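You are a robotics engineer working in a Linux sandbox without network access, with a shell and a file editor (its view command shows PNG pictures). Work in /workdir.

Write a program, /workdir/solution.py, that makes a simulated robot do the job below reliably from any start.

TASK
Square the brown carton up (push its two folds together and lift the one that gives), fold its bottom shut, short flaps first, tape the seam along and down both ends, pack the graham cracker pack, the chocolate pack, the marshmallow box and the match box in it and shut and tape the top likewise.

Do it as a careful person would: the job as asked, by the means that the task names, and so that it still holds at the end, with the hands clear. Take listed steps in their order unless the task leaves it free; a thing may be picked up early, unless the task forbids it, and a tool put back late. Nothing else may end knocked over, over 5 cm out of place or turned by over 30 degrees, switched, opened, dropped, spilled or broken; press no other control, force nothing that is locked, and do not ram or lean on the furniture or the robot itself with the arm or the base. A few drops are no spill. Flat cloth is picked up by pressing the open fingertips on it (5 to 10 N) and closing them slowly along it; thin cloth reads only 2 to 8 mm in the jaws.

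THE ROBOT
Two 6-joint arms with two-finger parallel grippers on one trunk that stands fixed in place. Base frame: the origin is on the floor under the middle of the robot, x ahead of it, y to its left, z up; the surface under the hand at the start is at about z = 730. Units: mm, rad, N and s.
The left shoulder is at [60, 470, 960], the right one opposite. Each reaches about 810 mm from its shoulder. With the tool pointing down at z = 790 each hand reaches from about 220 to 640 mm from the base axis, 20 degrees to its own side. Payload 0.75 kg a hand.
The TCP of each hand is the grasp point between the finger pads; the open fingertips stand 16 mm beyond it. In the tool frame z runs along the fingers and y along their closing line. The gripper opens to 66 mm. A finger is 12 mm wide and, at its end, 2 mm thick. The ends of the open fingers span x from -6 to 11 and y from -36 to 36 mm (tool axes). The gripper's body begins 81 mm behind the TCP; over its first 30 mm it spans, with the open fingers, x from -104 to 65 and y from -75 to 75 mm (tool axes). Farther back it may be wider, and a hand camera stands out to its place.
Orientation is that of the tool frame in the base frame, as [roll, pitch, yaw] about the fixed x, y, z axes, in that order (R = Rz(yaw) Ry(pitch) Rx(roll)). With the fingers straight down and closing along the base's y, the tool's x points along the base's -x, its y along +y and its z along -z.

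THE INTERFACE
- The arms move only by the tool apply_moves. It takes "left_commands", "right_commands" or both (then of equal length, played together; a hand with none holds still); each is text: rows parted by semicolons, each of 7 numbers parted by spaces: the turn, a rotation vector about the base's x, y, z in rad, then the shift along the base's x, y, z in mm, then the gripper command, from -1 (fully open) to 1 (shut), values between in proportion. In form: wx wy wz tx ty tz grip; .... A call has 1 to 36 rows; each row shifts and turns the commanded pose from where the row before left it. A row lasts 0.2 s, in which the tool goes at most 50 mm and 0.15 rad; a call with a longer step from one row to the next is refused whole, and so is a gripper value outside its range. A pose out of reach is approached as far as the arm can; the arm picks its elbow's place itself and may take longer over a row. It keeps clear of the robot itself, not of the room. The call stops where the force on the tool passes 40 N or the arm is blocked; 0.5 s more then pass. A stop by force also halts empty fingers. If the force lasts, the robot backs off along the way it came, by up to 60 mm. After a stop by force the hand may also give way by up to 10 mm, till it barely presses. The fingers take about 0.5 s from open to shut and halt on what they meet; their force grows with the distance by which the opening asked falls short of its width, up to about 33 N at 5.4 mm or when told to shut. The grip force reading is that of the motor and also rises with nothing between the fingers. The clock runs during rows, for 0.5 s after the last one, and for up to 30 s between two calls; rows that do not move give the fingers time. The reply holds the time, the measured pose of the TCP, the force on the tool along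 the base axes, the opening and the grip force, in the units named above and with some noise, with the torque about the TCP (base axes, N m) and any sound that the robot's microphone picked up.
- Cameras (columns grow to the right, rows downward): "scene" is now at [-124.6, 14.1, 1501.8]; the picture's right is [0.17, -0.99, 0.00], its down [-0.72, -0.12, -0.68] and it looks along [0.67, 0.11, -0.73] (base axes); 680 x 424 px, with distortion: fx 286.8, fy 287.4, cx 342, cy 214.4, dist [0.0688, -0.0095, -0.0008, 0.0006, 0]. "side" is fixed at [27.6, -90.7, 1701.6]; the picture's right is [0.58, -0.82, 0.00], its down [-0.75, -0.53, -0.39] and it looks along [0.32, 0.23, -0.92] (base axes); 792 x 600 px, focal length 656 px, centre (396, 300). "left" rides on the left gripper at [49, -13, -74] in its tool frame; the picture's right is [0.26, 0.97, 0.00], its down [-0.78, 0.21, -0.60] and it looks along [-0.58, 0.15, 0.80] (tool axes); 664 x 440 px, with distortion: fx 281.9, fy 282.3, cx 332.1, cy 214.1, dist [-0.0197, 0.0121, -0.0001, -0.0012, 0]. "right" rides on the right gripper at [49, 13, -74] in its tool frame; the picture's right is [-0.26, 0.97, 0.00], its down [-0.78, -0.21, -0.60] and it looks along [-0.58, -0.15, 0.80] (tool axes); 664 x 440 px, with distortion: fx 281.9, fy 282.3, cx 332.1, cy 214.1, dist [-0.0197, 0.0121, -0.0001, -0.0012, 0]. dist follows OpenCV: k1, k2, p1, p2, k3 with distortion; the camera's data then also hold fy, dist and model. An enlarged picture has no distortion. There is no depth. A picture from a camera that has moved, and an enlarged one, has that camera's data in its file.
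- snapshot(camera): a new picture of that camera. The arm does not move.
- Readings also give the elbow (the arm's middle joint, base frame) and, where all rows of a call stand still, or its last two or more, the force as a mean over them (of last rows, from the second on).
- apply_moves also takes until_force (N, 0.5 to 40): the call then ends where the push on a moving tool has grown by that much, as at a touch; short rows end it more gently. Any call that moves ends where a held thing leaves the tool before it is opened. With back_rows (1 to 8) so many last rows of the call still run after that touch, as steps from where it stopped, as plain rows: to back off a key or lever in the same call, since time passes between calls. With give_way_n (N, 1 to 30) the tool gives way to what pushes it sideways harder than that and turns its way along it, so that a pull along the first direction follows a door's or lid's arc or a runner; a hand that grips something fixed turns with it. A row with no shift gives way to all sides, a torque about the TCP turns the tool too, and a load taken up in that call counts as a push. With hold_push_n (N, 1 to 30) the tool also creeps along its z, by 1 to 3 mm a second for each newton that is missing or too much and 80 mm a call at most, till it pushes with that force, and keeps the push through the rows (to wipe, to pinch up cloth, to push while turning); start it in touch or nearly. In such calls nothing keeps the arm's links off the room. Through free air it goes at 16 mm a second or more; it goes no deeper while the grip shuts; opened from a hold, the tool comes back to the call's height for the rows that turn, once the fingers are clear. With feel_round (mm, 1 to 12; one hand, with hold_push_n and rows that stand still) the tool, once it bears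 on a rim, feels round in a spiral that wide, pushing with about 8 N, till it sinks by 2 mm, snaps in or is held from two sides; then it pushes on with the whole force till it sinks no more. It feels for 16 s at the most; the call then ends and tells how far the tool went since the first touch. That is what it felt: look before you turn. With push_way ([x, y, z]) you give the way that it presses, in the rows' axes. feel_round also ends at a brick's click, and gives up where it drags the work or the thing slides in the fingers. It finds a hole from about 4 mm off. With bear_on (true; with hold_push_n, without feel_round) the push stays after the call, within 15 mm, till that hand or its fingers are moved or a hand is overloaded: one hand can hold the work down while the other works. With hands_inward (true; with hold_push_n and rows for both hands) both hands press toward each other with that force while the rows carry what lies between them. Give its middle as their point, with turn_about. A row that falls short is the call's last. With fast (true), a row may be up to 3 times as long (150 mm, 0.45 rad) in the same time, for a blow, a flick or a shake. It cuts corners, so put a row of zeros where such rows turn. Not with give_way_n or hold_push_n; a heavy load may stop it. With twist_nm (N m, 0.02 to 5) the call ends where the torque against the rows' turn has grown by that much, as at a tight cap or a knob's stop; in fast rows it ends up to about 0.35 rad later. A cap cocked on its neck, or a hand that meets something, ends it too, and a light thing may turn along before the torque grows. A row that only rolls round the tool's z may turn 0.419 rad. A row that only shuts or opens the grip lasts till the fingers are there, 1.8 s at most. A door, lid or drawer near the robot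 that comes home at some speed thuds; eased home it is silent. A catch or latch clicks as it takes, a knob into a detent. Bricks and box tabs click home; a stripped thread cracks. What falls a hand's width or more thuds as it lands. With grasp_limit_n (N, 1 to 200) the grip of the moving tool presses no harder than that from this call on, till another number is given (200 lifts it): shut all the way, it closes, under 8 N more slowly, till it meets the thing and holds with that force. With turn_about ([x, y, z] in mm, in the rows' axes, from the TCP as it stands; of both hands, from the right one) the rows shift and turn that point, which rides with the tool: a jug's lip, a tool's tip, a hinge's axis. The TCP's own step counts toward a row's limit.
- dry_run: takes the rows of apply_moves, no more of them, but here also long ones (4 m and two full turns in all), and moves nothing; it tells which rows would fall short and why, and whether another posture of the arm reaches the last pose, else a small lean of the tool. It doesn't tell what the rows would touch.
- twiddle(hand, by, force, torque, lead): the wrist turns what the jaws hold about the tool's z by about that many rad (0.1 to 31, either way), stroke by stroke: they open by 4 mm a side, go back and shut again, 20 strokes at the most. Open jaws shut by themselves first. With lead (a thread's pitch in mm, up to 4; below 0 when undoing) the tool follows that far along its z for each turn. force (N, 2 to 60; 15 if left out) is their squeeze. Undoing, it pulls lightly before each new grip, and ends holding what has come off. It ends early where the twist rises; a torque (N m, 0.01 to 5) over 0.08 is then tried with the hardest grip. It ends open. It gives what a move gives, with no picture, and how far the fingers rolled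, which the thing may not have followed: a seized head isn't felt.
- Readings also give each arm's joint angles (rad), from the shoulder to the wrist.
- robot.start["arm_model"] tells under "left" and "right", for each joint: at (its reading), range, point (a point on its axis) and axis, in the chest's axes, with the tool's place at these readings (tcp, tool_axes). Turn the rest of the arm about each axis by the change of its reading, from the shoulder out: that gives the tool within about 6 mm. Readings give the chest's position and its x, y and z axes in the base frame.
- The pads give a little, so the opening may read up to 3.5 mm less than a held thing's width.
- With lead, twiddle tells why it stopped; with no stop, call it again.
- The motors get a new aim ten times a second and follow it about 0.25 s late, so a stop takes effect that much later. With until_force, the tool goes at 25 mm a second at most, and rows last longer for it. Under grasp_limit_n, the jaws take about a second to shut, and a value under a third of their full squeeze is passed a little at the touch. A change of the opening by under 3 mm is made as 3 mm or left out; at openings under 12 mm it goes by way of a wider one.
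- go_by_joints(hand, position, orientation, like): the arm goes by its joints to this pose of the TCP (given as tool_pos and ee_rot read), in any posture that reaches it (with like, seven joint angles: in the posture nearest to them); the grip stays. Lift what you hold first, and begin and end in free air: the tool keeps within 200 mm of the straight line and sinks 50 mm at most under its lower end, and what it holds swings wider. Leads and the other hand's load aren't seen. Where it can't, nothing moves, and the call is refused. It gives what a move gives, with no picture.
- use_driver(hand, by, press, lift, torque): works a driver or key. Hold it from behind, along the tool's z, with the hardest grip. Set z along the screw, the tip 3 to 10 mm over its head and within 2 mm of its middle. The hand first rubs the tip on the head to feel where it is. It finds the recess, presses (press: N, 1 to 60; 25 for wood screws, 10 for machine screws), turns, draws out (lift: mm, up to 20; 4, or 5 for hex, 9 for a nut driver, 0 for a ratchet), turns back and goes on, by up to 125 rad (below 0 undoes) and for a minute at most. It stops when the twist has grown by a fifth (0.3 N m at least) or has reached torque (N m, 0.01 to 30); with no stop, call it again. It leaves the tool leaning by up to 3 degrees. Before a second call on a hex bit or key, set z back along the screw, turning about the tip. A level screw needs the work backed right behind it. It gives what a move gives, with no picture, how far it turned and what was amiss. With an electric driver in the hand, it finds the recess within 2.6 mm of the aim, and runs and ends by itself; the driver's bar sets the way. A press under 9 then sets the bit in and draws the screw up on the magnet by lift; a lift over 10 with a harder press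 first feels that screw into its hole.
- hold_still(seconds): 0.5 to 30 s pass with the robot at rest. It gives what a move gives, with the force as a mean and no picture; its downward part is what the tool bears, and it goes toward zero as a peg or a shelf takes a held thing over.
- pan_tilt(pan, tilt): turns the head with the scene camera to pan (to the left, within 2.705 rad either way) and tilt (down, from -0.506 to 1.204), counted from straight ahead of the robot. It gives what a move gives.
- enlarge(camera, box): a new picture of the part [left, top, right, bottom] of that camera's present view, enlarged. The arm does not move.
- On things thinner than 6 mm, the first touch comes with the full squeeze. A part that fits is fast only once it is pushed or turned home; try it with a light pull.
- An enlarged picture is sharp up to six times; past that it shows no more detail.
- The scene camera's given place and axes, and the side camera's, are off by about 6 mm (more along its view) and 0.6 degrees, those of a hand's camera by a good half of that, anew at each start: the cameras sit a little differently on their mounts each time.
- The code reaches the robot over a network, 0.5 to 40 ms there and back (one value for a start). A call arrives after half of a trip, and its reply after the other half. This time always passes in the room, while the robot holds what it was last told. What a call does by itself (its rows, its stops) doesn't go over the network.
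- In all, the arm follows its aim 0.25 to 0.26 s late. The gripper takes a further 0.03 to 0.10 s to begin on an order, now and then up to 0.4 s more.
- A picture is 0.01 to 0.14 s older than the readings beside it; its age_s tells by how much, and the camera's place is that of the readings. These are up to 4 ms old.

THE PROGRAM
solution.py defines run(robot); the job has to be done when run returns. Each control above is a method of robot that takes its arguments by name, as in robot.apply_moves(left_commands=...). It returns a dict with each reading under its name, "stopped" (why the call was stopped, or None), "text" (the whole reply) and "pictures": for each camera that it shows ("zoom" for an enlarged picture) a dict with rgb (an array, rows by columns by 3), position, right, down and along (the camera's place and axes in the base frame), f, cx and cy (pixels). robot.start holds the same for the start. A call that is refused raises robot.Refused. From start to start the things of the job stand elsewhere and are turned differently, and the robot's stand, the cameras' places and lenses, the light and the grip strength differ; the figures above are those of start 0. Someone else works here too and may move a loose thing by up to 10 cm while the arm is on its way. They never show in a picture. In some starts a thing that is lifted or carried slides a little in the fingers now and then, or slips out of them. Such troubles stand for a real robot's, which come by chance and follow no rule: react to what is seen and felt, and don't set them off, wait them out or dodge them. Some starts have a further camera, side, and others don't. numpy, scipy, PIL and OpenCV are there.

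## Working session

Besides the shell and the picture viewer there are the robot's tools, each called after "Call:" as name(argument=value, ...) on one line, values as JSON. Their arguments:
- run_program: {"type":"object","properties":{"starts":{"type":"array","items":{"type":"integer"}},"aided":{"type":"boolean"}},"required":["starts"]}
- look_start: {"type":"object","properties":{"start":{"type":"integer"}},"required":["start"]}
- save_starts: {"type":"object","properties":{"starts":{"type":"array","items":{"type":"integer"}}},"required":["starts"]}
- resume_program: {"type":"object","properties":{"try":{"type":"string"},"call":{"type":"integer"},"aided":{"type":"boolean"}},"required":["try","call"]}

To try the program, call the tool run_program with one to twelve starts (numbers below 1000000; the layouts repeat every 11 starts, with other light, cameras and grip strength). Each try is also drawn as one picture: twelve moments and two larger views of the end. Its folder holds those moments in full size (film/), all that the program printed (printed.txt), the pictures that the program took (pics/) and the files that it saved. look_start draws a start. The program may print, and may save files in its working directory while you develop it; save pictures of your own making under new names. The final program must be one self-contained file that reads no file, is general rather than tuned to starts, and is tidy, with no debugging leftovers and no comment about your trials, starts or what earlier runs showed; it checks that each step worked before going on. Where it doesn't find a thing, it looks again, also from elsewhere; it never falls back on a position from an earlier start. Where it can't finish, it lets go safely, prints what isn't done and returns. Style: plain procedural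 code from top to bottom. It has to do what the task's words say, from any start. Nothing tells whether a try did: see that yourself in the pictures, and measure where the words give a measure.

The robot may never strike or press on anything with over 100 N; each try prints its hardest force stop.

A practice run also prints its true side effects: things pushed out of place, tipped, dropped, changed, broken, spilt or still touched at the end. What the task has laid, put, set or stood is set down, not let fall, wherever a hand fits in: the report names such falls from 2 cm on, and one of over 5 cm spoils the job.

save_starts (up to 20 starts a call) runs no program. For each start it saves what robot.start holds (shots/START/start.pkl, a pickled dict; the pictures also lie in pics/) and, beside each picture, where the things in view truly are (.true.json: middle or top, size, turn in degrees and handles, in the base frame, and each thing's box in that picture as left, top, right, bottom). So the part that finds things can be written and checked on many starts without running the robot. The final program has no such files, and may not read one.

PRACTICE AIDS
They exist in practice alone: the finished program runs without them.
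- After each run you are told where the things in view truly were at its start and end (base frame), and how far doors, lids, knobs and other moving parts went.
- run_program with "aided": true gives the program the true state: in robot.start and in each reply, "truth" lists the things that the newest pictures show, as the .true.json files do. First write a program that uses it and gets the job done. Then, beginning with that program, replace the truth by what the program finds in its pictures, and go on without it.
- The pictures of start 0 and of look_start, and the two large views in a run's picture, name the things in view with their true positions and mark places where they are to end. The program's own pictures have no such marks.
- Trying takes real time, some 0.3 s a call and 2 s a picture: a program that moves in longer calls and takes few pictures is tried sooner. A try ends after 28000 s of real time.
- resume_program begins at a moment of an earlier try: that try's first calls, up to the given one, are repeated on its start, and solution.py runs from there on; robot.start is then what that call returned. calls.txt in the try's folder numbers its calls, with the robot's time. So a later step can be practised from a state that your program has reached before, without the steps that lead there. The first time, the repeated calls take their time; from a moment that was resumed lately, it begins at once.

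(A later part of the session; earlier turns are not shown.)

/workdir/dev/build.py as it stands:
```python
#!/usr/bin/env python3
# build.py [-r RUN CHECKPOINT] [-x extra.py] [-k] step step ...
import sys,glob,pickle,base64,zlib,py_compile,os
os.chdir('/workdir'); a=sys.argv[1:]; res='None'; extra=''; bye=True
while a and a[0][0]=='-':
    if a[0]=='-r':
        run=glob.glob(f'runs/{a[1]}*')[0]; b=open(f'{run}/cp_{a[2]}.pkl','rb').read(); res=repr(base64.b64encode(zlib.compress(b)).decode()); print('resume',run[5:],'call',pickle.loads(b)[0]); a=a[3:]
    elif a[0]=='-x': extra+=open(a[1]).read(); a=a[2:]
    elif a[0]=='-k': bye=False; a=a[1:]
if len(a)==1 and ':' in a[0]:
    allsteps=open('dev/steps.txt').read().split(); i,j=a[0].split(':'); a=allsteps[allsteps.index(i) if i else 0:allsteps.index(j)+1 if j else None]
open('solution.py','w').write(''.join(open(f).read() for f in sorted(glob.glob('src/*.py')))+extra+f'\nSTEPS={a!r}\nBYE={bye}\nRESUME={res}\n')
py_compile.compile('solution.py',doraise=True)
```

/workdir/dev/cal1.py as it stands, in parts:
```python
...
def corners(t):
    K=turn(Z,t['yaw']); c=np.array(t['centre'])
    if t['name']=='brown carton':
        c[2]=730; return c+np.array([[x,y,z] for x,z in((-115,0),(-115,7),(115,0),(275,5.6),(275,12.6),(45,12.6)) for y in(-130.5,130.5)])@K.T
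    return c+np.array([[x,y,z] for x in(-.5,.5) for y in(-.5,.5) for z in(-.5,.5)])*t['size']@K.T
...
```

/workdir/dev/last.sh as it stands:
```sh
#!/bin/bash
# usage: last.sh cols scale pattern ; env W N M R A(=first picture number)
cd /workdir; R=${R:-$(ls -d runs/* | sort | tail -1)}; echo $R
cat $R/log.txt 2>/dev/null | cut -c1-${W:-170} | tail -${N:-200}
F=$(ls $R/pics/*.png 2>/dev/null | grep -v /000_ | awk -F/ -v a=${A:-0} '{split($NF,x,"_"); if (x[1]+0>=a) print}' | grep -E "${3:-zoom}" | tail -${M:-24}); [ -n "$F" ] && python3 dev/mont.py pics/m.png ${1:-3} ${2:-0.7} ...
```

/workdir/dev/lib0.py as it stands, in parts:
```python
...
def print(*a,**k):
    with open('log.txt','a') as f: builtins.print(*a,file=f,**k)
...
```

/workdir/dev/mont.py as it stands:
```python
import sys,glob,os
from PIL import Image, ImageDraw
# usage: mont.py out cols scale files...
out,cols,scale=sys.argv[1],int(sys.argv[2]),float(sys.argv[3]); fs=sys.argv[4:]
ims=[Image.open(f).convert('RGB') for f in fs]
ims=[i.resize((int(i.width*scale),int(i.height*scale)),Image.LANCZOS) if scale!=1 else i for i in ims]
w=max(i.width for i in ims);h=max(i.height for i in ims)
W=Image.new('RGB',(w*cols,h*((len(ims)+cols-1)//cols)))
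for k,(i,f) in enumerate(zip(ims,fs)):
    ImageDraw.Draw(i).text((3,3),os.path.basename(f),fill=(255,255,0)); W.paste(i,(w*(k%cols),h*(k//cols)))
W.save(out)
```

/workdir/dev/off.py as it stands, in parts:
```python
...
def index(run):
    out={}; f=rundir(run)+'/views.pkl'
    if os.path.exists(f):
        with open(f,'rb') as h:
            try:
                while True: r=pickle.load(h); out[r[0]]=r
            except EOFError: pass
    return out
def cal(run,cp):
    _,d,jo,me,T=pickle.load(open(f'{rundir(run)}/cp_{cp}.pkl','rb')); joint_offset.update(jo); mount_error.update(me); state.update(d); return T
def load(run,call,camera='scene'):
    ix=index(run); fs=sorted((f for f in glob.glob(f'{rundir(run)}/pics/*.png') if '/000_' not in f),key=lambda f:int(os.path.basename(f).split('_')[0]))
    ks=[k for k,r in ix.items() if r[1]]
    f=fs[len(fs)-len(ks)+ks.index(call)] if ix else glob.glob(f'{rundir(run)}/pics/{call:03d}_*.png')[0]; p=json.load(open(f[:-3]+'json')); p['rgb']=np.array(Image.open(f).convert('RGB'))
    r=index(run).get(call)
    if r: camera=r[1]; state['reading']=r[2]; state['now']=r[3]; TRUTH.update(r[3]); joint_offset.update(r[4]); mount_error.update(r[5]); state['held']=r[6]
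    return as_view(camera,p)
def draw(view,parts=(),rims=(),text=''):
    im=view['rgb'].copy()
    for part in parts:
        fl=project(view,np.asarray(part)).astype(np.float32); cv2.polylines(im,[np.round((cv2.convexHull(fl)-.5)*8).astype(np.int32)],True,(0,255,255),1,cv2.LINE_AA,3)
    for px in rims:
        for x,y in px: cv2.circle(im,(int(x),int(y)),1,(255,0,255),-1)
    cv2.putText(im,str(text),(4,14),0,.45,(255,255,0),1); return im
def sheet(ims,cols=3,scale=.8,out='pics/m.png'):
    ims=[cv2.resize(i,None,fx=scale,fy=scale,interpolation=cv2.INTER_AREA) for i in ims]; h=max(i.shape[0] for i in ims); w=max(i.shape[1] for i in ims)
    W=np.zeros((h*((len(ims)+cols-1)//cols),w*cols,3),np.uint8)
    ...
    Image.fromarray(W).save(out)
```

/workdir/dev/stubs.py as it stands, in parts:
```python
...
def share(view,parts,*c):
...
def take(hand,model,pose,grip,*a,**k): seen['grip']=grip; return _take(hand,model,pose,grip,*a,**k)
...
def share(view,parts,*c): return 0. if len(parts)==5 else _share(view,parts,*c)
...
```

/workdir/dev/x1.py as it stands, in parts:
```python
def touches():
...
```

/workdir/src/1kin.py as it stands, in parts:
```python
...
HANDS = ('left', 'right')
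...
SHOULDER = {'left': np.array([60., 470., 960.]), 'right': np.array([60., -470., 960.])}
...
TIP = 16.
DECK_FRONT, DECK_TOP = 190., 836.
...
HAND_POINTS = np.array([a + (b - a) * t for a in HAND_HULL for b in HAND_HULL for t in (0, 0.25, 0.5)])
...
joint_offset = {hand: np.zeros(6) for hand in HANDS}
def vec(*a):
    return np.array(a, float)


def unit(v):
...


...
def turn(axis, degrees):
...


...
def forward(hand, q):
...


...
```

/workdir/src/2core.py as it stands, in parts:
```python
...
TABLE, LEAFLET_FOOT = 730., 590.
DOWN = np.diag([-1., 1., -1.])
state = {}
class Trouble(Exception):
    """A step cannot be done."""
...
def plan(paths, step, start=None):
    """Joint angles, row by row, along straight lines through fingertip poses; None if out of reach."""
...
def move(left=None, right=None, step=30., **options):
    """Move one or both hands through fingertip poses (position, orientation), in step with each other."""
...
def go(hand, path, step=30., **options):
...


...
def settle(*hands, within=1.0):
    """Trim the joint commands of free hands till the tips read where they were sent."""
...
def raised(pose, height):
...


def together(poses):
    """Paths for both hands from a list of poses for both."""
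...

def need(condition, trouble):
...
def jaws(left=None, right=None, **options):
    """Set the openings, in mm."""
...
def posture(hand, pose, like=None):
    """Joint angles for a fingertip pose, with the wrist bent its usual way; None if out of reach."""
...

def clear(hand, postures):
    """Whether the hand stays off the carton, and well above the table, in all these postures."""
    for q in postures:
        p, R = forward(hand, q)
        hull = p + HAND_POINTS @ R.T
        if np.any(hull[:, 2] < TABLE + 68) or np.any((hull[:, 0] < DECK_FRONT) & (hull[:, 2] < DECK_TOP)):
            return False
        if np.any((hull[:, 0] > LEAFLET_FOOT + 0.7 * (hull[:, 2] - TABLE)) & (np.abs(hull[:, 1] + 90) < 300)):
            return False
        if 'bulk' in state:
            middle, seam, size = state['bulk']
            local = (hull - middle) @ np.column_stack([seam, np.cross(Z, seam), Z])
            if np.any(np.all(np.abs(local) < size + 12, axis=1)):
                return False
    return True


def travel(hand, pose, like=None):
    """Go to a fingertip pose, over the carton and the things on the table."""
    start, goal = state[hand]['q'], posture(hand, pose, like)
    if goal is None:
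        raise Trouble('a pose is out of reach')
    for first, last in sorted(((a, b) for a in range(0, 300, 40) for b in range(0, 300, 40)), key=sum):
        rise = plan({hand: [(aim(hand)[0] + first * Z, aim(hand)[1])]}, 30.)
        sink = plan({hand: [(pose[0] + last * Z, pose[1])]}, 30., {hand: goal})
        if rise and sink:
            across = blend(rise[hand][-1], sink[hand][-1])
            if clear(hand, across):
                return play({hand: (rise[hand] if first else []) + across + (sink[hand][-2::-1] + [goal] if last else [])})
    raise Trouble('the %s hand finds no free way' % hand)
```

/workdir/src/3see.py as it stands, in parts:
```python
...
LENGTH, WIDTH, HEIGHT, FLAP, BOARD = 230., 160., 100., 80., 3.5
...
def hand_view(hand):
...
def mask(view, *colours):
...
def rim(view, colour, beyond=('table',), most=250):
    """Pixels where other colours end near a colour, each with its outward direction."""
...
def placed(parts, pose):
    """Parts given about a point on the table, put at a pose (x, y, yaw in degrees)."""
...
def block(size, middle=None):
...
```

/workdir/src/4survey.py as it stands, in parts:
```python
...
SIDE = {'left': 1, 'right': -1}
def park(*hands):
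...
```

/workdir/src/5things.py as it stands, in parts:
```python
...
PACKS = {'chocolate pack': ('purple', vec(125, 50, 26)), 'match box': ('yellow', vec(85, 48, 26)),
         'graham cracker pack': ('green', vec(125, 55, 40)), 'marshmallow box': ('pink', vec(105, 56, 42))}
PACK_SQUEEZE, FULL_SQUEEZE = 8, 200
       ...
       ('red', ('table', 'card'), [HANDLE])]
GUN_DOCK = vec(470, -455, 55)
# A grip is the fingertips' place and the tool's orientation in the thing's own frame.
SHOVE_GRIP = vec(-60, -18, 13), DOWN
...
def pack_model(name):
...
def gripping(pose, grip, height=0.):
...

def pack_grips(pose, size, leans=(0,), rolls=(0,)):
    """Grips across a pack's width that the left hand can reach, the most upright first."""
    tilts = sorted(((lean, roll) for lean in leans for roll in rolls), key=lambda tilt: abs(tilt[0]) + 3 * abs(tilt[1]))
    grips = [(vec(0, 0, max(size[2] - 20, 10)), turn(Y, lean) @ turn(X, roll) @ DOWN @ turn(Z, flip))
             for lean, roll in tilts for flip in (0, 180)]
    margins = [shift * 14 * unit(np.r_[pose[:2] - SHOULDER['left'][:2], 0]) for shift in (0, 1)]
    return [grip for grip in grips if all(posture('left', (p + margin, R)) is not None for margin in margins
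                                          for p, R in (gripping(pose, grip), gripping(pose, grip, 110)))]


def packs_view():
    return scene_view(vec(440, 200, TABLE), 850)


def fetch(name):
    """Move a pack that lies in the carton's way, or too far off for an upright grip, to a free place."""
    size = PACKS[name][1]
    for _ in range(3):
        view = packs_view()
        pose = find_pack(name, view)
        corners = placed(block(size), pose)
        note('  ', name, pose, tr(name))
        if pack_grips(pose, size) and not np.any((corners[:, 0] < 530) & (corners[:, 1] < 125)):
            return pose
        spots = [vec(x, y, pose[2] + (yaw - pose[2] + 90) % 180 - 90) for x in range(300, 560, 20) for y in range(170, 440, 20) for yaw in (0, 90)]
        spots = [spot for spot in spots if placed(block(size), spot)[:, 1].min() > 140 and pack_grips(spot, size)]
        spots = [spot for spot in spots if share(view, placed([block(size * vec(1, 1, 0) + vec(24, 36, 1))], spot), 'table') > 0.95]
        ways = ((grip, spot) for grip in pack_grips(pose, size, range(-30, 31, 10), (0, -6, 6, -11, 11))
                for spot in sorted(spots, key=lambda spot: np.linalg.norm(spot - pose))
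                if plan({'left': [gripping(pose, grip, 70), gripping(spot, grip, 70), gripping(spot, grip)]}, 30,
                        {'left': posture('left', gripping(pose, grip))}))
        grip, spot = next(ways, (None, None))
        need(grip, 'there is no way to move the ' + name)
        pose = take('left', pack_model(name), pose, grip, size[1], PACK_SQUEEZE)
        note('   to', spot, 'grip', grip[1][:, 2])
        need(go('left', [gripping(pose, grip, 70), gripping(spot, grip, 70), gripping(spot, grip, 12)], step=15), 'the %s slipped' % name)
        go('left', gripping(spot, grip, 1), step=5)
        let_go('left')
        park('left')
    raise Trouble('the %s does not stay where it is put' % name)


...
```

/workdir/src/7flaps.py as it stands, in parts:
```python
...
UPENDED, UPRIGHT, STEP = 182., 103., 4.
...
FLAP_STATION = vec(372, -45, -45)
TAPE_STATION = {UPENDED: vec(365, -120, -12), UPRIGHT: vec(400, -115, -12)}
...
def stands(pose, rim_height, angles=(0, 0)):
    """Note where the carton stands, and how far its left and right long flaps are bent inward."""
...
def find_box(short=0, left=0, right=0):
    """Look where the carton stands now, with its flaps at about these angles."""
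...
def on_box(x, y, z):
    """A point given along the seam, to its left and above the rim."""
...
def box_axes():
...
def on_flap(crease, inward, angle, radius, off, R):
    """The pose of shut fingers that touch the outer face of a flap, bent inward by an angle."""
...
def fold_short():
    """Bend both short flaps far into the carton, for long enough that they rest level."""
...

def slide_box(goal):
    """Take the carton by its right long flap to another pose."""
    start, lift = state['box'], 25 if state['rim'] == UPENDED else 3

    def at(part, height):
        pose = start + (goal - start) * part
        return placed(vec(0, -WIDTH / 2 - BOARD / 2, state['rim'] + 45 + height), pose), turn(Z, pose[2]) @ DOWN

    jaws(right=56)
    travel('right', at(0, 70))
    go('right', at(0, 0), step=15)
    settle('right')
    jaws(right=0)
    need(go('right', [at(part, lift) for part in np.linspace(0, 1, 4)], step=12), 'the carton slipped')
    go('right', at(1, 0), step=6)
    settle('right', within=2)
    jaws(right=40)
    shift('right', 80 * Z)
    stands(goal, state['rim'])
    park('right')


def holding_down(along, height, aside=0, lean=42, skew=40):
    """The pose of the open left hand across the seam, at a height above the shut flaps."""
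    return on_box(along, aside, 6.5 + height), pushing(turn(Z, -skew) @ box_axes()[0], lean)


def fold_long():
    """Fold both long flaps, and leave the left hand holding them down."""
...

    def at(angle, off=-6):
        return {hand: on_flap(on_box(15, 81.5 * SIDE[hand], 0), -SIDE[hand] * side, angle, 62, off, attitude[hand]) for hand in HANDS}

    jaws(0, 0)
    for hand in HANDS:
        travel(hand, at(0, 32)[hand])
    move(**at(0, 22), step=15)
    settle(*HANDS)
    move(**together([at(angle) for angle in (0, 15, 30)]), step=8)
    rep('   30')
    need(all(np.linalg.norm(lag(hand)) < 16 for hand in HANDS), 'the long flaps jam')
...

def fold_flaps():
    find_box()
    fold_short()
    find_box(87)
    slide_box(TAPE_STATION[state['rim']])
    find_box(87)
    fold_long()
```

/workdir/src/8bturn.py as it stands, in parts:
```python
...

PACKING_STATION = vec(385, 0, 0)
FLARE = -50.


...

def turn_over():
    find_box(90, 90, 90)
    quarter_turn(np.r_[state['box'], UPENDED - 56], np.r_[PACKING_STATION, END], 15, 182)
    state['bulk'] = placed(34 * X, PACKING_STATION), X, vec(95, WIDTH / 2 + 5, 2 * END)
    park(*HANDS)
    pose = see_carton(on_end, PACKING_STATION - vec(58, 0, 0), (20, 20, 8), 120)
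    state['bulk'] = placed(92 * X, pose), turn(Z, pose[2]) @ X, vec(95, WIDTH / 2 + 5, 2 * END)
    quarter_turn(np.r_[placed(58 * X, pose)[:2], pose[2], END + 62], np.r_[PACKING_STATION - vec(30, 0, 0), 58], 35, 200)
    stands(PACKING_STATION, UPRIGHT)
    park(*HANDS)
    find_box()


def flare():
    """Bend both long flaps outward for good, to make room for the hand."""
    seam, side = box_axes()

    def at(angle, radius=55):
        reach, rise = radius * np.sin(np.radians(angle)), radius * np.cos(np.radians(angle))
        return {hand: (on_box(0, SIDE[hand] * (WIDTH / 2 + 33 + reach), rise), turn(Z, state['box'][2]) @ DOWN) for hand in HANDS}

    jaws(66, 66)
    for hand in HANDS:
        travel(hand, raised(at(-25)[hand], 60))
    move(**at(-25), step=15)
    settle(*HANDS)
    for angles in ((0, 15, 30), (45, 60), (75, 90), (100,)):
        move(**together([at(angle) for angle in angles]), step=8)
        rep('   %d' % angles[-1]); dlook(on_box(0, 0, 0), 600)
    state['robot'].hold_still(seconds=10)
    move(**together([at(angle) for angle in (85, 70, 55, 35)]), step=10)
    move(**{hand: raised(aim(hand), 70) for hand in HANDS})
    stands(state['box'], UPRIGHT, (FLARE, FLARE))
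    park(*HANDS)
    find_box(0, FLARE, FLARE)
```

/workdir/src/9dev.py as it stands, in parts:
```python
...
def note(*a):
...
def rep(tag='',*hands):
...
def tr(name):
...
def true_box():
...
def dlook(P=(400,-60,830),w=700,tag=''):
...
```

```bash
cd /workdir; python3 - <<'E'
s=open('src/2core.py').read()
a=s.index("def clear("); b=s.index("def travel(")
s=s[:a]+'''def touches(bulk, points):
    """Whether any point is in or close to an upright block: the middle of its foot, its way and its extents."""
    middle, way, size = bulk
    local = (points - middle) @ np.column_stack([way, np.cross(Z, way), Z])
    return np.any(np.all(np.abs(local) < size + 12, axis=1))


def clear(hand, postures):
    """Whether the hand stays off the carton, and well above the table, in all these postures."""
    for q in postures:
        p, R = forward(hand, q)
        hull = p + HAND_POINTS @ R.T
        if np.any(hull[:, 2] < TABLE + 68) or np.any((hull[:, 0] < DECK_FRONT) & (hull[:, 2] < DECK_TOP)):
            return False
        if np.any((hull[:, 0] > LEAFLET_FOOT + 0.7 * (hull[:, 2] - TABLE)) & (np.abs(hull[:, 1] + 90) < 300)):
            return False
        if 'bulk' in state and touches(state['bulk'], hull):
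            return False
    return True


'''+s[b:]
open('src/2core.py','w').write(s)

s=open('src/5things.py').read()
a=s.index("def pack_grips("); b=s.index("def packs_view")
s=s[:a]+'''def pack_grips(pose, size, leans=(0,), rolls=(0,)):
    """Grips across a pack's width that the left hand can reach, the most upright first."""
    tilts = sorted(((lean, roll) for lean in leans for roll in rolls), key=lambda tilt: abs(tilt[0]) + 3 * abs(tilt[1]))
    attitudes = [turn(Y, lean) @ turn(X, roll) @ DOWN @ turn(Z, flip) for lean, roll in tilts for flip in (0, 180)]
    grips = [(vec(8 * R[0, 0], 0, min(size[2] - 14, 23)), R) for R in attitudes]
    margins = [shift * 14 * unit(np.r_[pose[:2] - SHOULDER['left'][:2], 0]) for shift in (0, 1)]
    return [grip for grip in grips if all(posture('left', (p + margin, R)) is not None for margin in margins
                                          for p, R in (gripping(pose, grip), gripping(pose, grip, 110)))]


def packing_grips(pose, size, margin=0):
    """Upright grips on a pack that keep the hand off the carton, as it stands open for packing."""
    bulk = placed(0 * Z, PACKING_STATION), X, vec(LENGTH / 2 + 5, WIDTH / 2 + 58, HEIGHT + FLAP) + margin
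    return [grip for grip in pack_grips(pose, size)
            if not touches(bulk, gripping(pose, grip)[0] + (HAND_POINTS - TIP * Z) @ gripping(pose, grip)[1].T)]


'''+s[b:]
s=s.replace("""        corners = placed(block(size), pose)
""","")
s=s.replace("if pack_grips(pose, size) and not np.any((corners[:, 0] < 530) & (corners[:, 1] < 125)):","if packing_grips(pose, size):")
s=s.replace("""        spots = [spot for spot in spots if placed(block(size), spot)[:, 1].min() > 140 and pack_grips(spot, size)]
        spots = [spot for spot in spots if share(view, placed([block(size * vec(1, 1, 0) + vec(24, 36, 1))], spot), 'table') > 0.95]
""","""        spots = [spot for spot in spots if packing_grips(spot, size, 10)
                 and share(view, placed([block(size * vec(1, 1, 0) + vec(24, 36, 1))], spot), 'table') > 0.95]
""")
s=s.replace("for y in range(170, 440, 20)","for y in range(170, 470, 20)").replace("for x in range(300, 560, 20)","for x in range(280, 620, 20)")
s=s.replace("GUN_DOCK = vec(470, -455, 55)\n","GUN_DOCK, PACKING_STATION = vec(470, -455, 55), vec(375, -5, 0)\n")
open('src/5things.py','w').write(s)

s=open('src/7flaps.py').read()
a=s.index("def slide_box("); b=s.index("def holding_down")
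s=s[:a]+'''def bring_box(goal, short):
    """Take the carton by its right long flap to a pose, unless it stands there."""
    for _ in range(4):
        find_box(short, *state['long'].values())
        start, lift = state['box'], 25 if state['rim'] == UPENDED else 2
        if np.all(np.abs(start - goal) < (9, 9, 5)):
            return
        bent = turn(X, -state['long']['right'])

        def at(part, radius=45, height=0):
            pose = start + (goal - start) * part
            return placed(vec(0, -WIDTH / 2 - BOARD / 2, state['rim'] + height) + radius * bent @ Z, pose), turn(Z, pose[2]) @ bent @ DOWN

        jaws(right=56)
        travel('right', at(0, 115))
        go('right', at(0), step=15)
        settle('right')
        jaws(right=0)
        rep('   pinched', 'right')
        go('right', [at(part, height=lift) for part in np.linspace(0, 1, 4)], step=12)
        go('right', at(1), step=6)
        settle('right', within=2)
        jaws(right=40)
        go('right', at(1, 125), step=15)
        stands(goal, state['rim'], state['long'].values())
        park('right')
    raise Trouble('the carton does not stay where it is put')


'''+s[b:]
s=s.replace("""    def at(angle, off=-6):
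        return {hand: on_flap(on_box(15, 81.5 * SIDE[hand], 0), -SIDE[hand] * side, angle, 62, off, attitude[hand]) for hand in HANDS}

    jaws(0, 0)
    for hand in HANDS:
        travel(hand, at(0, 32)[hand])
    move(**at(0, 22), step=15)
    settle(*HANDS)
    move(**together([at(angle) for angle in (0, 15, 30)]), step=8)
""","""    def at(angle, off=-6, radius=62):
        return {hand: on_flap(on_box(15, 81.5 * SIDE[hand], 0), -SIDE[hand] * side, angle, radius, off, attitude[hand]) for hand in HANDS}

    first = min(state['long'].values()) - 20
    jaws(0, 0)
    for hand in HANDS:
        travel(hand, raised(at(first, 5, 105)[hand], 40))
    move(**together([at(first, 5, 105), at(first, 5)]), step=15)
    settle(*HANDS)
    for angle in np.arange(first + 15, 20, 15):
        move(**at(angle), step=8); rep('   %d' % angle); dlook(on_box(0, 0, 0), 500) if angle < -20 else 0
    move(**at(30), step=8)
""")
a=s.index("def fold_flaps")
s=s[:a]+'''def fold_flaps():
    bring_box(FLAP_STATION, 0)
    fold_short()
    bring_box(TAPE_STATION[state['rim']], 87)
    fold_long()
'''
open('src/7flaps.py','w').write(s)

s=open('src/8bturn.py').read()
s=s.replace("PACKING_STATION = vec(385, 0, 0)\nFLARE = -50.\n","TURNING_STATION = vec(385, 0, 0)\nFLARE = -52.\n")
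a=s.index("def turn_over"); b=s.index("def flare")
t=s[a:b].replace("PACKING_STATION","TURNING_STATION").replace("stands(TURNING_STATION, UPRIGHT)","stands(TURNING_STATION + vec(35, 0, 0), UPRIGHT)").replace("    find_box()\n","")
s=s[:a]+t+s[b:]
s=s.replace('''hand."""
    seam, side = box_axes()

    def at(angle, radius=55):''','''hand."""
    bring_box(PACKING_STATION, 0)

    def at(angle, radius=55):''')
a=s.index("    for angles in ((0, 15, 30)"); b=s.index("    state['robot'].hold_still(seconds=10)\n    move(**together([at(angle) for angle in (85")
s=s[:a]+"    move(**together([at(angle) for angle in (0, 15, 30, 45, 60, 75, 92)]), step=8)\n    rep('   flared')\n"+s[b:]
s=s.replace("for angle in (85, 70, 55, 35)","for angle in (75, 60, 45, 30)").replace("    park(*HANDS)\n    find_box(0, FLARE, FLARE)\n","    park(*HANDS)\n")
open('src/8bturn.py','w').write(s)
E
cat > src/8cpack.py <<'E'


# ---------------------------------------------------------------- packing

FLOOR = 2 * BOARD
# The packs lie across the seam: the low ones at the ends, where the short flaps dip, the tall ones stacked between.
STOWAGE = {'chocolate pack': (-64, 0), 'match box': (64, 0), 'graham cracker pack': (0, 0), 'marshmallow box': (0, 40)}


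def way_in(name, pose, grip, about_face):
    """The left hand's poses from a pack on the table to its place; at the ends the hand leans away from the wall."""
    along, bed = STOWAGE[name]
    lean = -20 * np.sign(along)
    attitude = turn(Z, state['box'][2]) @ turn(Y, lean) @ turn(Z, about_face)
    R = attitude @ grip[1]
    aside = 5 * np.sign(R[:, 0] @ box_axes()[1])
    rest = FLOOR + bed + 4 + PACKS[name][1][1] / 2 * abs(np.sin(np.radians(lean))) - state['rim']
    return [gripping(pose, grip, 110), gripping(pose, grip, 175)] + [
        (on_box(along, y, z) + attitude @ grip[0], R) for y, z in ((190, 72), (50, 66), (aside, 15), (aside, rest))]


def stow(name):
    size = PACKS[name][1]
    pose = fetch(name)
    find_box(0, *state['long'].values())
    options = []
    for grip in packing_grips(pose, size):
        for about_face in (90, -90):
            start = posture('left', gripping(pose, grip))
            planned = plan({'left': way_in(name, pose, grip, about_face)}, 30, {'left': start})
            if planned:
                options.append((abs(planned['left'][-1][5] - start[5]), grip, about_face))
    need(options, 'there is no way into the carton for the ' + name)
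    _, grip, about_face = min(options, key=lambda option: option[0])
    pose = take('left', pack_model(name), pose, grip, size[1], PACK_SQUEEZE)
    note('   pose', pose, tr(name), about_face, grip[1][0, 0])
    *over, mouth, rest = way_in(name, pose, grip, about_face)
    need(go('left', over[:1], step=20), 'the %s slipped' % name)
    rep('   lifted', 'left'); hand_view('left')
    need(go('left', over[1:] + [mouth], step=20), 'the %s slipped' % name)
    settle('left', within=1.5)
    hand_view('left')
    go('left', raised(rest, 15), step=12)
    settle('left')
    go('left', rest, step=5)
    settle('left')
    rep('   down', 'left'); dlook(on_box(0, 0, 0), 500)
    jaws(left=66, grasp_limit_n=FULL_SQUEEZE)
    go('left', raised(rest, 30), step=5)
    go('left', [mouth, over[-1]], step=20)
    hand_view('left')
    park('left')
    dlook(on_box(0, 0, 0), 500); note('   lies', tr(name), true_box())


def pack():
    for name in STOWAGE:
        stow(name)
E
python3 - <<'E'
s=open('/workdir/dev/stubs.py').read()
s+='''
def see_carton(shape,guess,spread,height): return np.asarray(guess,float)
'''
open('/workdir/dev/stubs.py','w').write(s)
E
python3 dev/build.py survey make_room square stand_up fold_flaps tape_seam turn_over flare pack fold_flaps tape_seam; time python3 -W ignore dev/mock.py all
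```

```text
0 ["FAILED Trouble('a pose is out of reach') move:267 < go:272 < bring_box:1062 < fold_flaps:1111 < <module>:1"] 341 moves 811.7 s
   tight: take/l r584 j0.15 d36; fold_short/r r588 j0.29 d208; untaped/r r602 j0.04 d214; quarter_turn/l r595 j0.19 d19; quarter_turn/r r548 j0.13 d19; stow/l r594 j0.14 d41;
1 ["FAILED Trouble('a pose is out of reach') move:267 < go:272 < bring_box:1062 < fold_flaps:1111 < <module>:1"] 325 moves 784.1 s
   tight: take/l r584 j0.11 d96; fetch/l r579 j0.13 d186; fold_short/r r588 j0.29 d208; untaped/r r602 j0.04 d214; quarter_turn/l r595 j0.19 d19; quarter_turn/r r548 j0.13 d19; stow/l r594 j0.14 d91;
2 ["FAILED Trouble('a pose is out of reach') move:267 < go:272 < bring_box:1062 < fold_flaps:1111 < <module>:1"] 352 moves 824.8 s
   tight: take/l r588 j0.14 d55; drag/l r580 j0.08 d120; fold_short/r r588 j0.29 d208; untaped/r r602 j0.04 d214; quarter_turn/l r595 j0.19 d19; quarter_turn/r r548 j0.13 d19; stow/l r597 j0.07 d55;
3 ["FAILED Trouble('a pose is out of reach') move:267 < go:272 < bring_box:1062 < fold_flaps:1111 < <module>:1"] 337 moves 788.9 s
   tight: take/l r584 j0.11 d58; fetch/l r578 j0.13 d145; fold_short/r r588 j0.29 d208; untaped/r r602 j0.04 d214; quarter_turn/l r595 j0.19 d19; quarter_turn/r r548 j0.13 d19; stow/l r594 j0.14 d58;
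4 ["FAILED Trouble('a pose is out of reach') move:267 < go:272 < bring_box:1062 < fold_flaps:1111 < <module>:1"] 339 moves 795.7 s
   tight: take/l r583 j0.15 d46; fold_short/r r588 j0.29 d208; untaped/r r602 j0.04 d214; quarter_turn/l r595 j0.19 d19; quarter_turn/r r548 j0.13 d19; stow/l r594 j0.14 d46;
5 ["FAILED Trouble('a pose is out of reach') move:267 < go:272 < bring_box:1062 < fold_flaps:1111 < <module>:1"] 312 moves 752.0 s
   tight: fold_short/r r588 j0.29 d208; untaped/r r602 j0.04 d214; quarter_turn/l r595 j0.19 d19; quarter_turn/r r548 j0.13 d19; take/l r471 j0.52 d8; stow/l r576 j0.19 d8;
6 ["FAILED Trouble('a pose is out of reach') move:267 < go:272 < bring_box:1062 < fold_flaps:1111 < <module>:1"] 312 moves 755.6 s
   tight: fold_short/r r588 j0.29 d208; untaped/r r602 j0.04 d214; quarter_turn/l r595 j0.19 d19; quarter_turn/r r548 j0.13 d19; stow/l r594 j0.14 d29;
7 ["FAILED Trouble('a pose is out of reach') move:267 < go:272 < bring_box:1062 < fold_flaps:1111 < <module>:1"] 325 moves 785.5 s
   tight: take/l r586 j0.13 d25; fold_short/r r588 j0.29 d208; untaped/r r602 j0.04 d214; quarter_turn/l r595 j0.19 d19; quarter_turn/r r548 j0.13 d19; stow/l r597 j0.07 d41;
8 ["FAILED Trouble('a pose is out of reach') move:267 < go:272 < bring_box:1062 < fold_flaps:1111 < <module>:1"] 312 moves 765.8 s
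   tight: fold_short/r r588 j0.29 d208; untaped/r r602 j0.04 d214; quarter_turn/l r595 j0.19 d19; quarter_turn/r r548 j0.13 d19; stow/l r594 j0.14 d41;
9 ["FAILED Trouble('a pose is out of reach') move:267 < go:272 < bring_box:1062 < fold_flaps:1111 < <module>:1"] 326 moves 774.6 s
   tight: take/l r584 j0.11 d31; fetch/l r579 j0.13 d161; fold_short/r r588 j0.29 d208; untaped/r r602 j0.04 d214; quarter_turn/l r595 j0.19 d19; quarter_turn/r r548 j0.13 d19; stow/l r594 j0.14 d41;
10 ["FAILED Trouble('a pose is out of reach') move:267 < go:272 < bring_box:1062 < fold_flaps:1111 < <module>:1"] 325 moves 774.7 s
   tight: take/l r572 j0.12 d55; fetch/l r568 j0.15 d178; fold_short/r r588 j0.29 d208; untaped/r r602 j0.04 d214; quarter_turn/l r595 j0.19 d19; quarter_turn/r r548 j0.13 d19; stow/l r594 j0.14 d55;
real	0m49.679s
user	0m49.034s
sys	0m1.641s
```

```bash
cd /workdir; python3 -W ignore dev/mock.py 8 v q | grep -v -E "tip\[|  T " | cut -c1-150 | tail -9; python3 dev/build.py -r 088 turn_over flare pack;  python3 -W ignore dev/mock.py 8
```

```text
       stow ('l', 369, [0.24, -0.51, 2.03, 0.0, 1.62, 0.24])
   lies ([504.0, 303.0, 751.0], -97.0, 0) [329.0, 2.0] -68 lw=2
== fold_flaps call 403 t 760.2
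       bring_box ('r', 347, [0.37, 0.2, 2.12, 1.24, 0.89, -0.5])
       bring_box ('r', 363, [0.51, 0.37, 2.05, 1.4, 0.77, -0.6])
   unreachable right [ 304.9 -131.2  862.7] [ 0.5  0.6 -0.6] [0.91, 0.11, 2.48, 2.98, 0.36, -1.46]
FAILED Trouble('a pose is out of reach') move:267 < go:272 < bring_box:1062 < fold_flaps:1111 < <module>:1

   tight: fold_short/r r588 j0.29 d208; untaped/r r602 j0.04 d214; quarter_turn/l r595 j0.19 d19; quarter_turn/r r548 j0.13 d19; stow/l r594 j0.14 d41
resume 088_start8 call 394
8 ok 82 moves 160.8 s
   tight: stow/l r594 j0.14 d41;
```

Call:
resume_program(try="088_start8", call=394, aided=true)

```text
start 8: the program ran to its end; ended at 845 s after 96 calls; force stops 0; side effects: none; picture: runs/089_start8/film.png
truly, at the start (base frame, mm): brown carton middle [370.0, 19.0, 732.0], turned -68.0 degrees; graham cracker pack middle [284.0, 259.0, 750.0], turned -86.0 degrees; brown carton inside top [329.0, 2.0, 813.0], turned -68.0 degrees; chocolate pack middle [372.0, 323.0, 743.0], turned -87.0 degrees; marshmallow box middle [504.0, 303.0, 751.0], turned -97.0 degrees; match box middle [601.0, 321.0, 743.0], turned -47.0 degrees; brown carton left bottom flap middle [276.0, 18.0, 738.0], turned to 0.0 degrees (shut 90.0, open 0.0); brown carton front bottom flap middle [286.0, -16.0, 732.0], turned to 0.0 degrees (shut 90.0, open 0.0); brown carton left top flap middle [438.0, 85.0, 738.0], turned to 0.0 degrees (shut 90.0, open 0.0); brown carton left wall middle [357.0, 51.0, 738.0], turned to 2.0 degrees (shut 90.0, open 0.0); brown carton back bottom flap middle [347.0, -164.0, 741.0], turned to 0.0 degrees (shut 90.0, open 0.0); brown carton back wall middle [431.0, -129.0, 741.0], turned to 178.0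 degrees (shut 90.0, open 0.0); brown carton front top flap middle [455.0, 54.0, 732.0], turned to 0.0 degrees (shut 90.0, open 0.0); brown carton back top flap middle [516.0, -94.0, 741.0], turned to 0.0 degrees (shut 90.0, open 0.0)
truly, at the end (base frame, mm): brown carton middle [371.0, 75.0, 782.0], turned 0.0 degrees; graham cracker pack middle [284.0, 259.0, 750.0], turned -86.0 degrees; brown carton inside top [371.0, -7.0, 738.0], turned 0.0 degrees; chocolate pack middle [310.0, -6.0, 750.0], turned -90.0 degrees; marshmallow box middle [504.0, 303.0, 751.0], turned -97.0 degrees; match box middle [601.0, 321.0, 743.0], turned -47.0 degrees; brown carton front top flap middle [371.0, 107.0, 858.0], turned to -53.0 degrees (shut 90.0, open 0.0); brown carton right top flap middle [487.0, -7.0, 870.0], turned to 1.2 degrees (shut 90.0, open 0.0); brown carton right wall middle [488.0, -7.0, 782.0], turned to 89.9 degrees (shut 90.0, open 0.0); brown carton right bottom flap middle [448.0, -7.0, 736.0], turned to 89.9 degrees (shut 90.0, open 0.0); red tape gun middle [477.0, -457.0, 759.0], turned 55.0 degrees; brown carton front bottom flap middle [371.0, 34.0, 732.0], turned to 90.2 degrees (shut 90.0, open 0.0); leaflet middle [756.0, -81.0, 863.0], turned -103.0 degrees
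truly, parts that move: brown carton left bottom flap turns from 90 (shut) to 0 (open) degrees: 0 at the start, 0 to 90 on the way, 89.9 at the end; brown carton front bottom flap turns from 90 (shut) to 0 (open) degrees: 0 at the start, 0 to 90.3 on the way, 90.2 at the end; brown carton left top flap turns from 90 (shut) to 0 (open) degrees: 0 at the start, 0 to 0 on the way, 0 at the end; brown carton left wall turns from 90 (shut) to 0 (open) degrees: 2 at the start, 2 to 90 on the way, 89.9 at the end; brown carton back bottom flap turns from 90 (shut) to 0 (open) degrees: 0 at the start, 0 to 90.3 on the way, 90.2 at the end; brown carton back wall turns from 90 (shut) to 0 (open) degrees: 178 at the start, 90 to 178 on the way, 90.1 at the end; brown carton front top flap turns from 90 (shut) to 0 (open) degrees: 0 at the start, -90.6 to 0.2 on the way, -53 at the end; brown carton back top flap turns from 90 (shut) to 0 (open) degrees: 0 at the start, -92.5 to 1.4 on the way, -54.3 at the end
```

```bash
cd /workdir; W=200 M=40 dev/last.sh 8 0.3
```

```text
runs/089_start8
== flare call 394 t 720.3
   box [425.6  -0.5   0.2   2.1   0.6  -0.9] [0.8 0.9 0.3 1.4 0.7 0.6] 205 393 0 true [424.0, 1.0] 0 
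   pinched r tip[424.4 -81.9 877.2] err[-1.5  1.  -0.8] F[3. 2. 0.] gap2
   box [377.   -6.7  -0.2   1.2   0.5  -2.2] [1.  0.8 0.3 1.3 0.7 0.7] 196 388 0 true [375.0, -5.0] 0 
   flared l tip[375.6 157.7 835.4] err[-1.9 -3.5  4.3] F[-1. -2.  7.] gap66 r tip[ 374.8 -172.4  834.6] err[-1.7  2.3  3.5] F[-2.  0.  8.] gap66
== pack call 424 t 779.9
   locate scene purple [372.  321.5  92.7] [0.6 0.8 0.9] 164 [67.  0.]
   chocolate pack [372.  321.5  92.7] ([372.0, 323.0, 743.0], -87.0, 0)
   box [373.3  -9.6  -0.2   1.2 -56.7 -58.5] [0.8 0.7 0.3 1.3 1.6 2.3] 267 456 0 true [371.0, -7.0] 0 
   locate left purple [370.6 323.3  92. ] [0.2 0.4 0.4] 181 [69.  0.]
   locate left purple [371. 323.  92.] [0.3 0.2 0.4] 179 [75.  0.]
   took l tip[369.4 331.3 742.4] err[-1.3  0.3  0.4] F[ 2. -1.  0.] gap50
   pose [371. 323.  92.] ([372.0, 323.0, 743.0], -87.0, 0) 90 1.0
   lifted l tip[370.4 331.2 848.7] err[-0.4  0.2 -3.3] F[-0. -0. -5.] gap50
   down l tip[312.8   2.8 762.6] err[-0.6 -0.7  1.8] F[-5.  7.  0.] gap50
   T  C[371, 75, 782] yaw0 tilt90 lbf=90 lw=90 fbf=90 bbf=90 rbf=90 ftf=-53 btf=-54
   T  C[371, 75, 782] yaw0 tilt90
   lies ([310.0, -6.0, 750.0], -90.0, 0) [371.0, -7.0] 0 
   locate scene yellow [604.5 318.5 132.6] [0.8 0.7 1.7] 159 [77.  1.]
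   match box [604.5 318.5 132.6] ([601.0, 321.0, 743.0], -47.0, 0)
   box [374.6 -10.4   0.1   1.5 -59.1 -59.4] [0.9 0.6 0.2 1.2 1.8 1.9] 249 449 0 true [371.0, -7.0] 0 
   locate left yellow [632.8 313.6  85.2] [0.4 0.8 1. ] 120 [34. 29.]
FAILED Trouble('a thing is not where it was') need:317 < take:719 < stow:1418 < pack:1441 < <module>:1
   T failed C[371, 75, 782] yaw0 tilt90 ftf=-53 rw=90 rbf=90 fbf=90
```

View /workdir/pics/m.png

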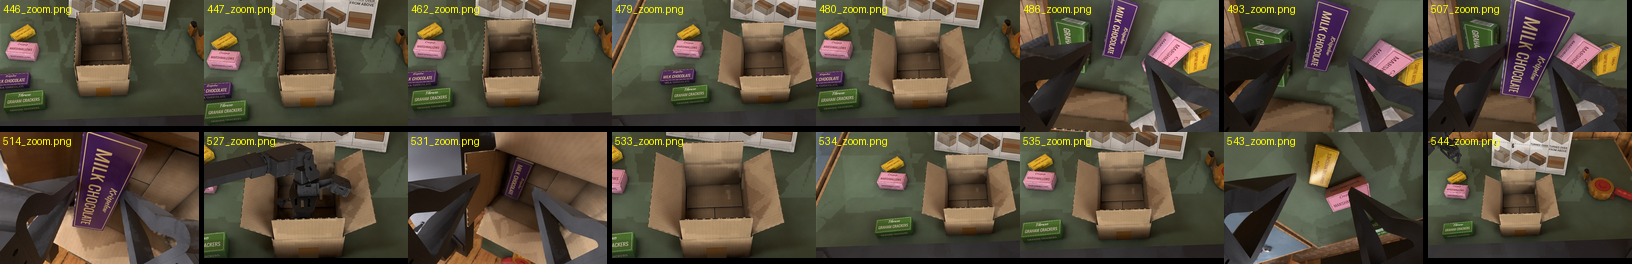

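```bash
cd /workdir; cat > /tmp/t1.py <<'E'
exec(open('/workdir/dev/off.py').read())
cal('089','flare'); ix=index('089'); calls=[k for k,r in ix.items() if r[1]]
v=load('089',calls[-2]); m=pack_model('match box'); r=rim(v,'yellow',m[0][1])
a=draw(v,placed(m[0][2],vec(604.5,318.5,132.6)),[r[0]]); b=(np.dstack([mask(v,'yellow'),mask(v,'table'),mask(v,'card')])*255).astype(np.uint8)
sheet([a,b],2,1.1); print(np.round(state['reading']['left_joint angles'],2),state['reading']['left_tool_pos'],state['reading']['left_ee_rot'],joint_offset['left']*57.3)
E
python3 -W ignore /tmp/t1.py
```

```text
[0.3 0.9 0.  0.8 0.  1.5 2.5] [611.8, 313.5, 867.7] [-3.14, -0.005, -0.876] [-0.3  0.4 -0.6  0.2  0.8 -3.2]
```

View /workdir/pics/m.png

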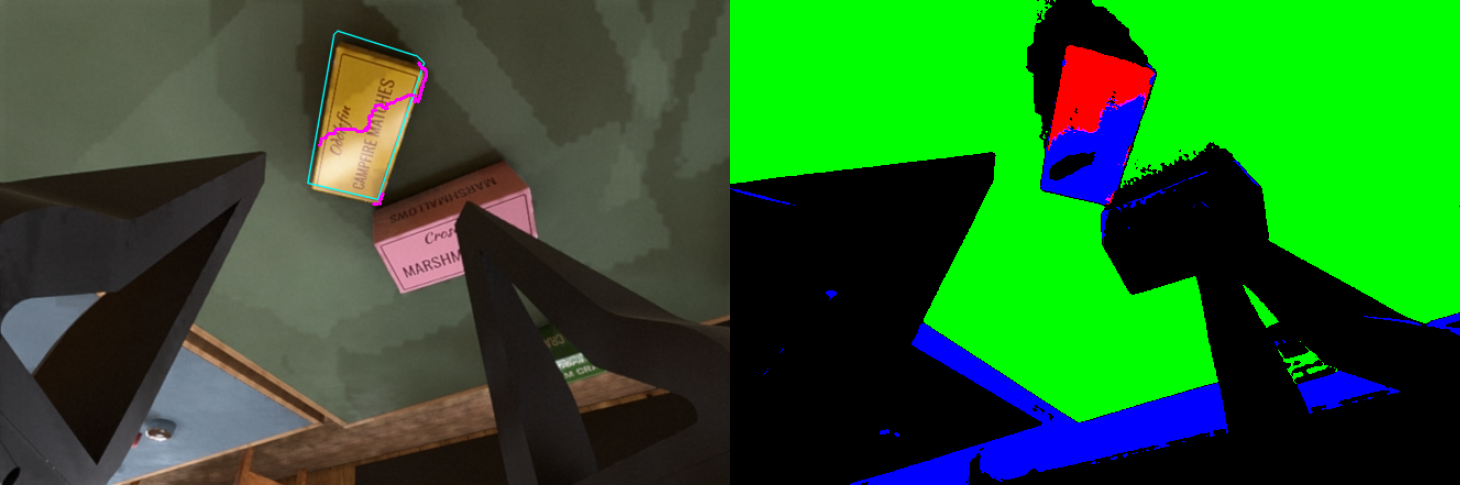

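```bash
cd /workdir; cat >> /tmp/t1.py <<'E'
for name,(x,y) in dict(shadow1=(300,30),shadow2=(292,80),shadow3=(340,25),shadow4=(400,150),table=(200,60),tableshade=(520,60),glare=(325,140),glare2=(345,120),yellow=(335,60),fingerL=(120,200),fingerL2=(180,200),fingerR=(450,280),fingerR2=(540,270),pinkside=(400,180)).items(): print(name,(v['hsv'][y,x]*[1,100,100]).round(),end='; ')
E
python3 -W ignore /tmp/t1.py
```

```text
[0.3 0.9 0.  0.8 0.  1.5 2.5] [611.8, 313.5, 867.7] [-3.14, -0.005, -0.876] [-0.3  0.4 -0.6  0.2  0.8 -3.2]
shadow1 [53. 36. 18.]; shadow2 [51. 41. 15.]; shadow3 [48. 49. 15.]; shadow4 [58. 26. 20.]; table [92. 21. 35.]; tableshade [68. 25. 25.]; glare [45. 25. 93.]; glare2 [37. 38. 82.]; yellow [43. 86. 61.]; fingerL [ 7. 11. 14.]; fingerL2 [296.   4.  19.]; fingerR [19. 16. 11.]; fingerR2 [40. 30. 13.]; pinkside [16. 60. 29.]; 
```

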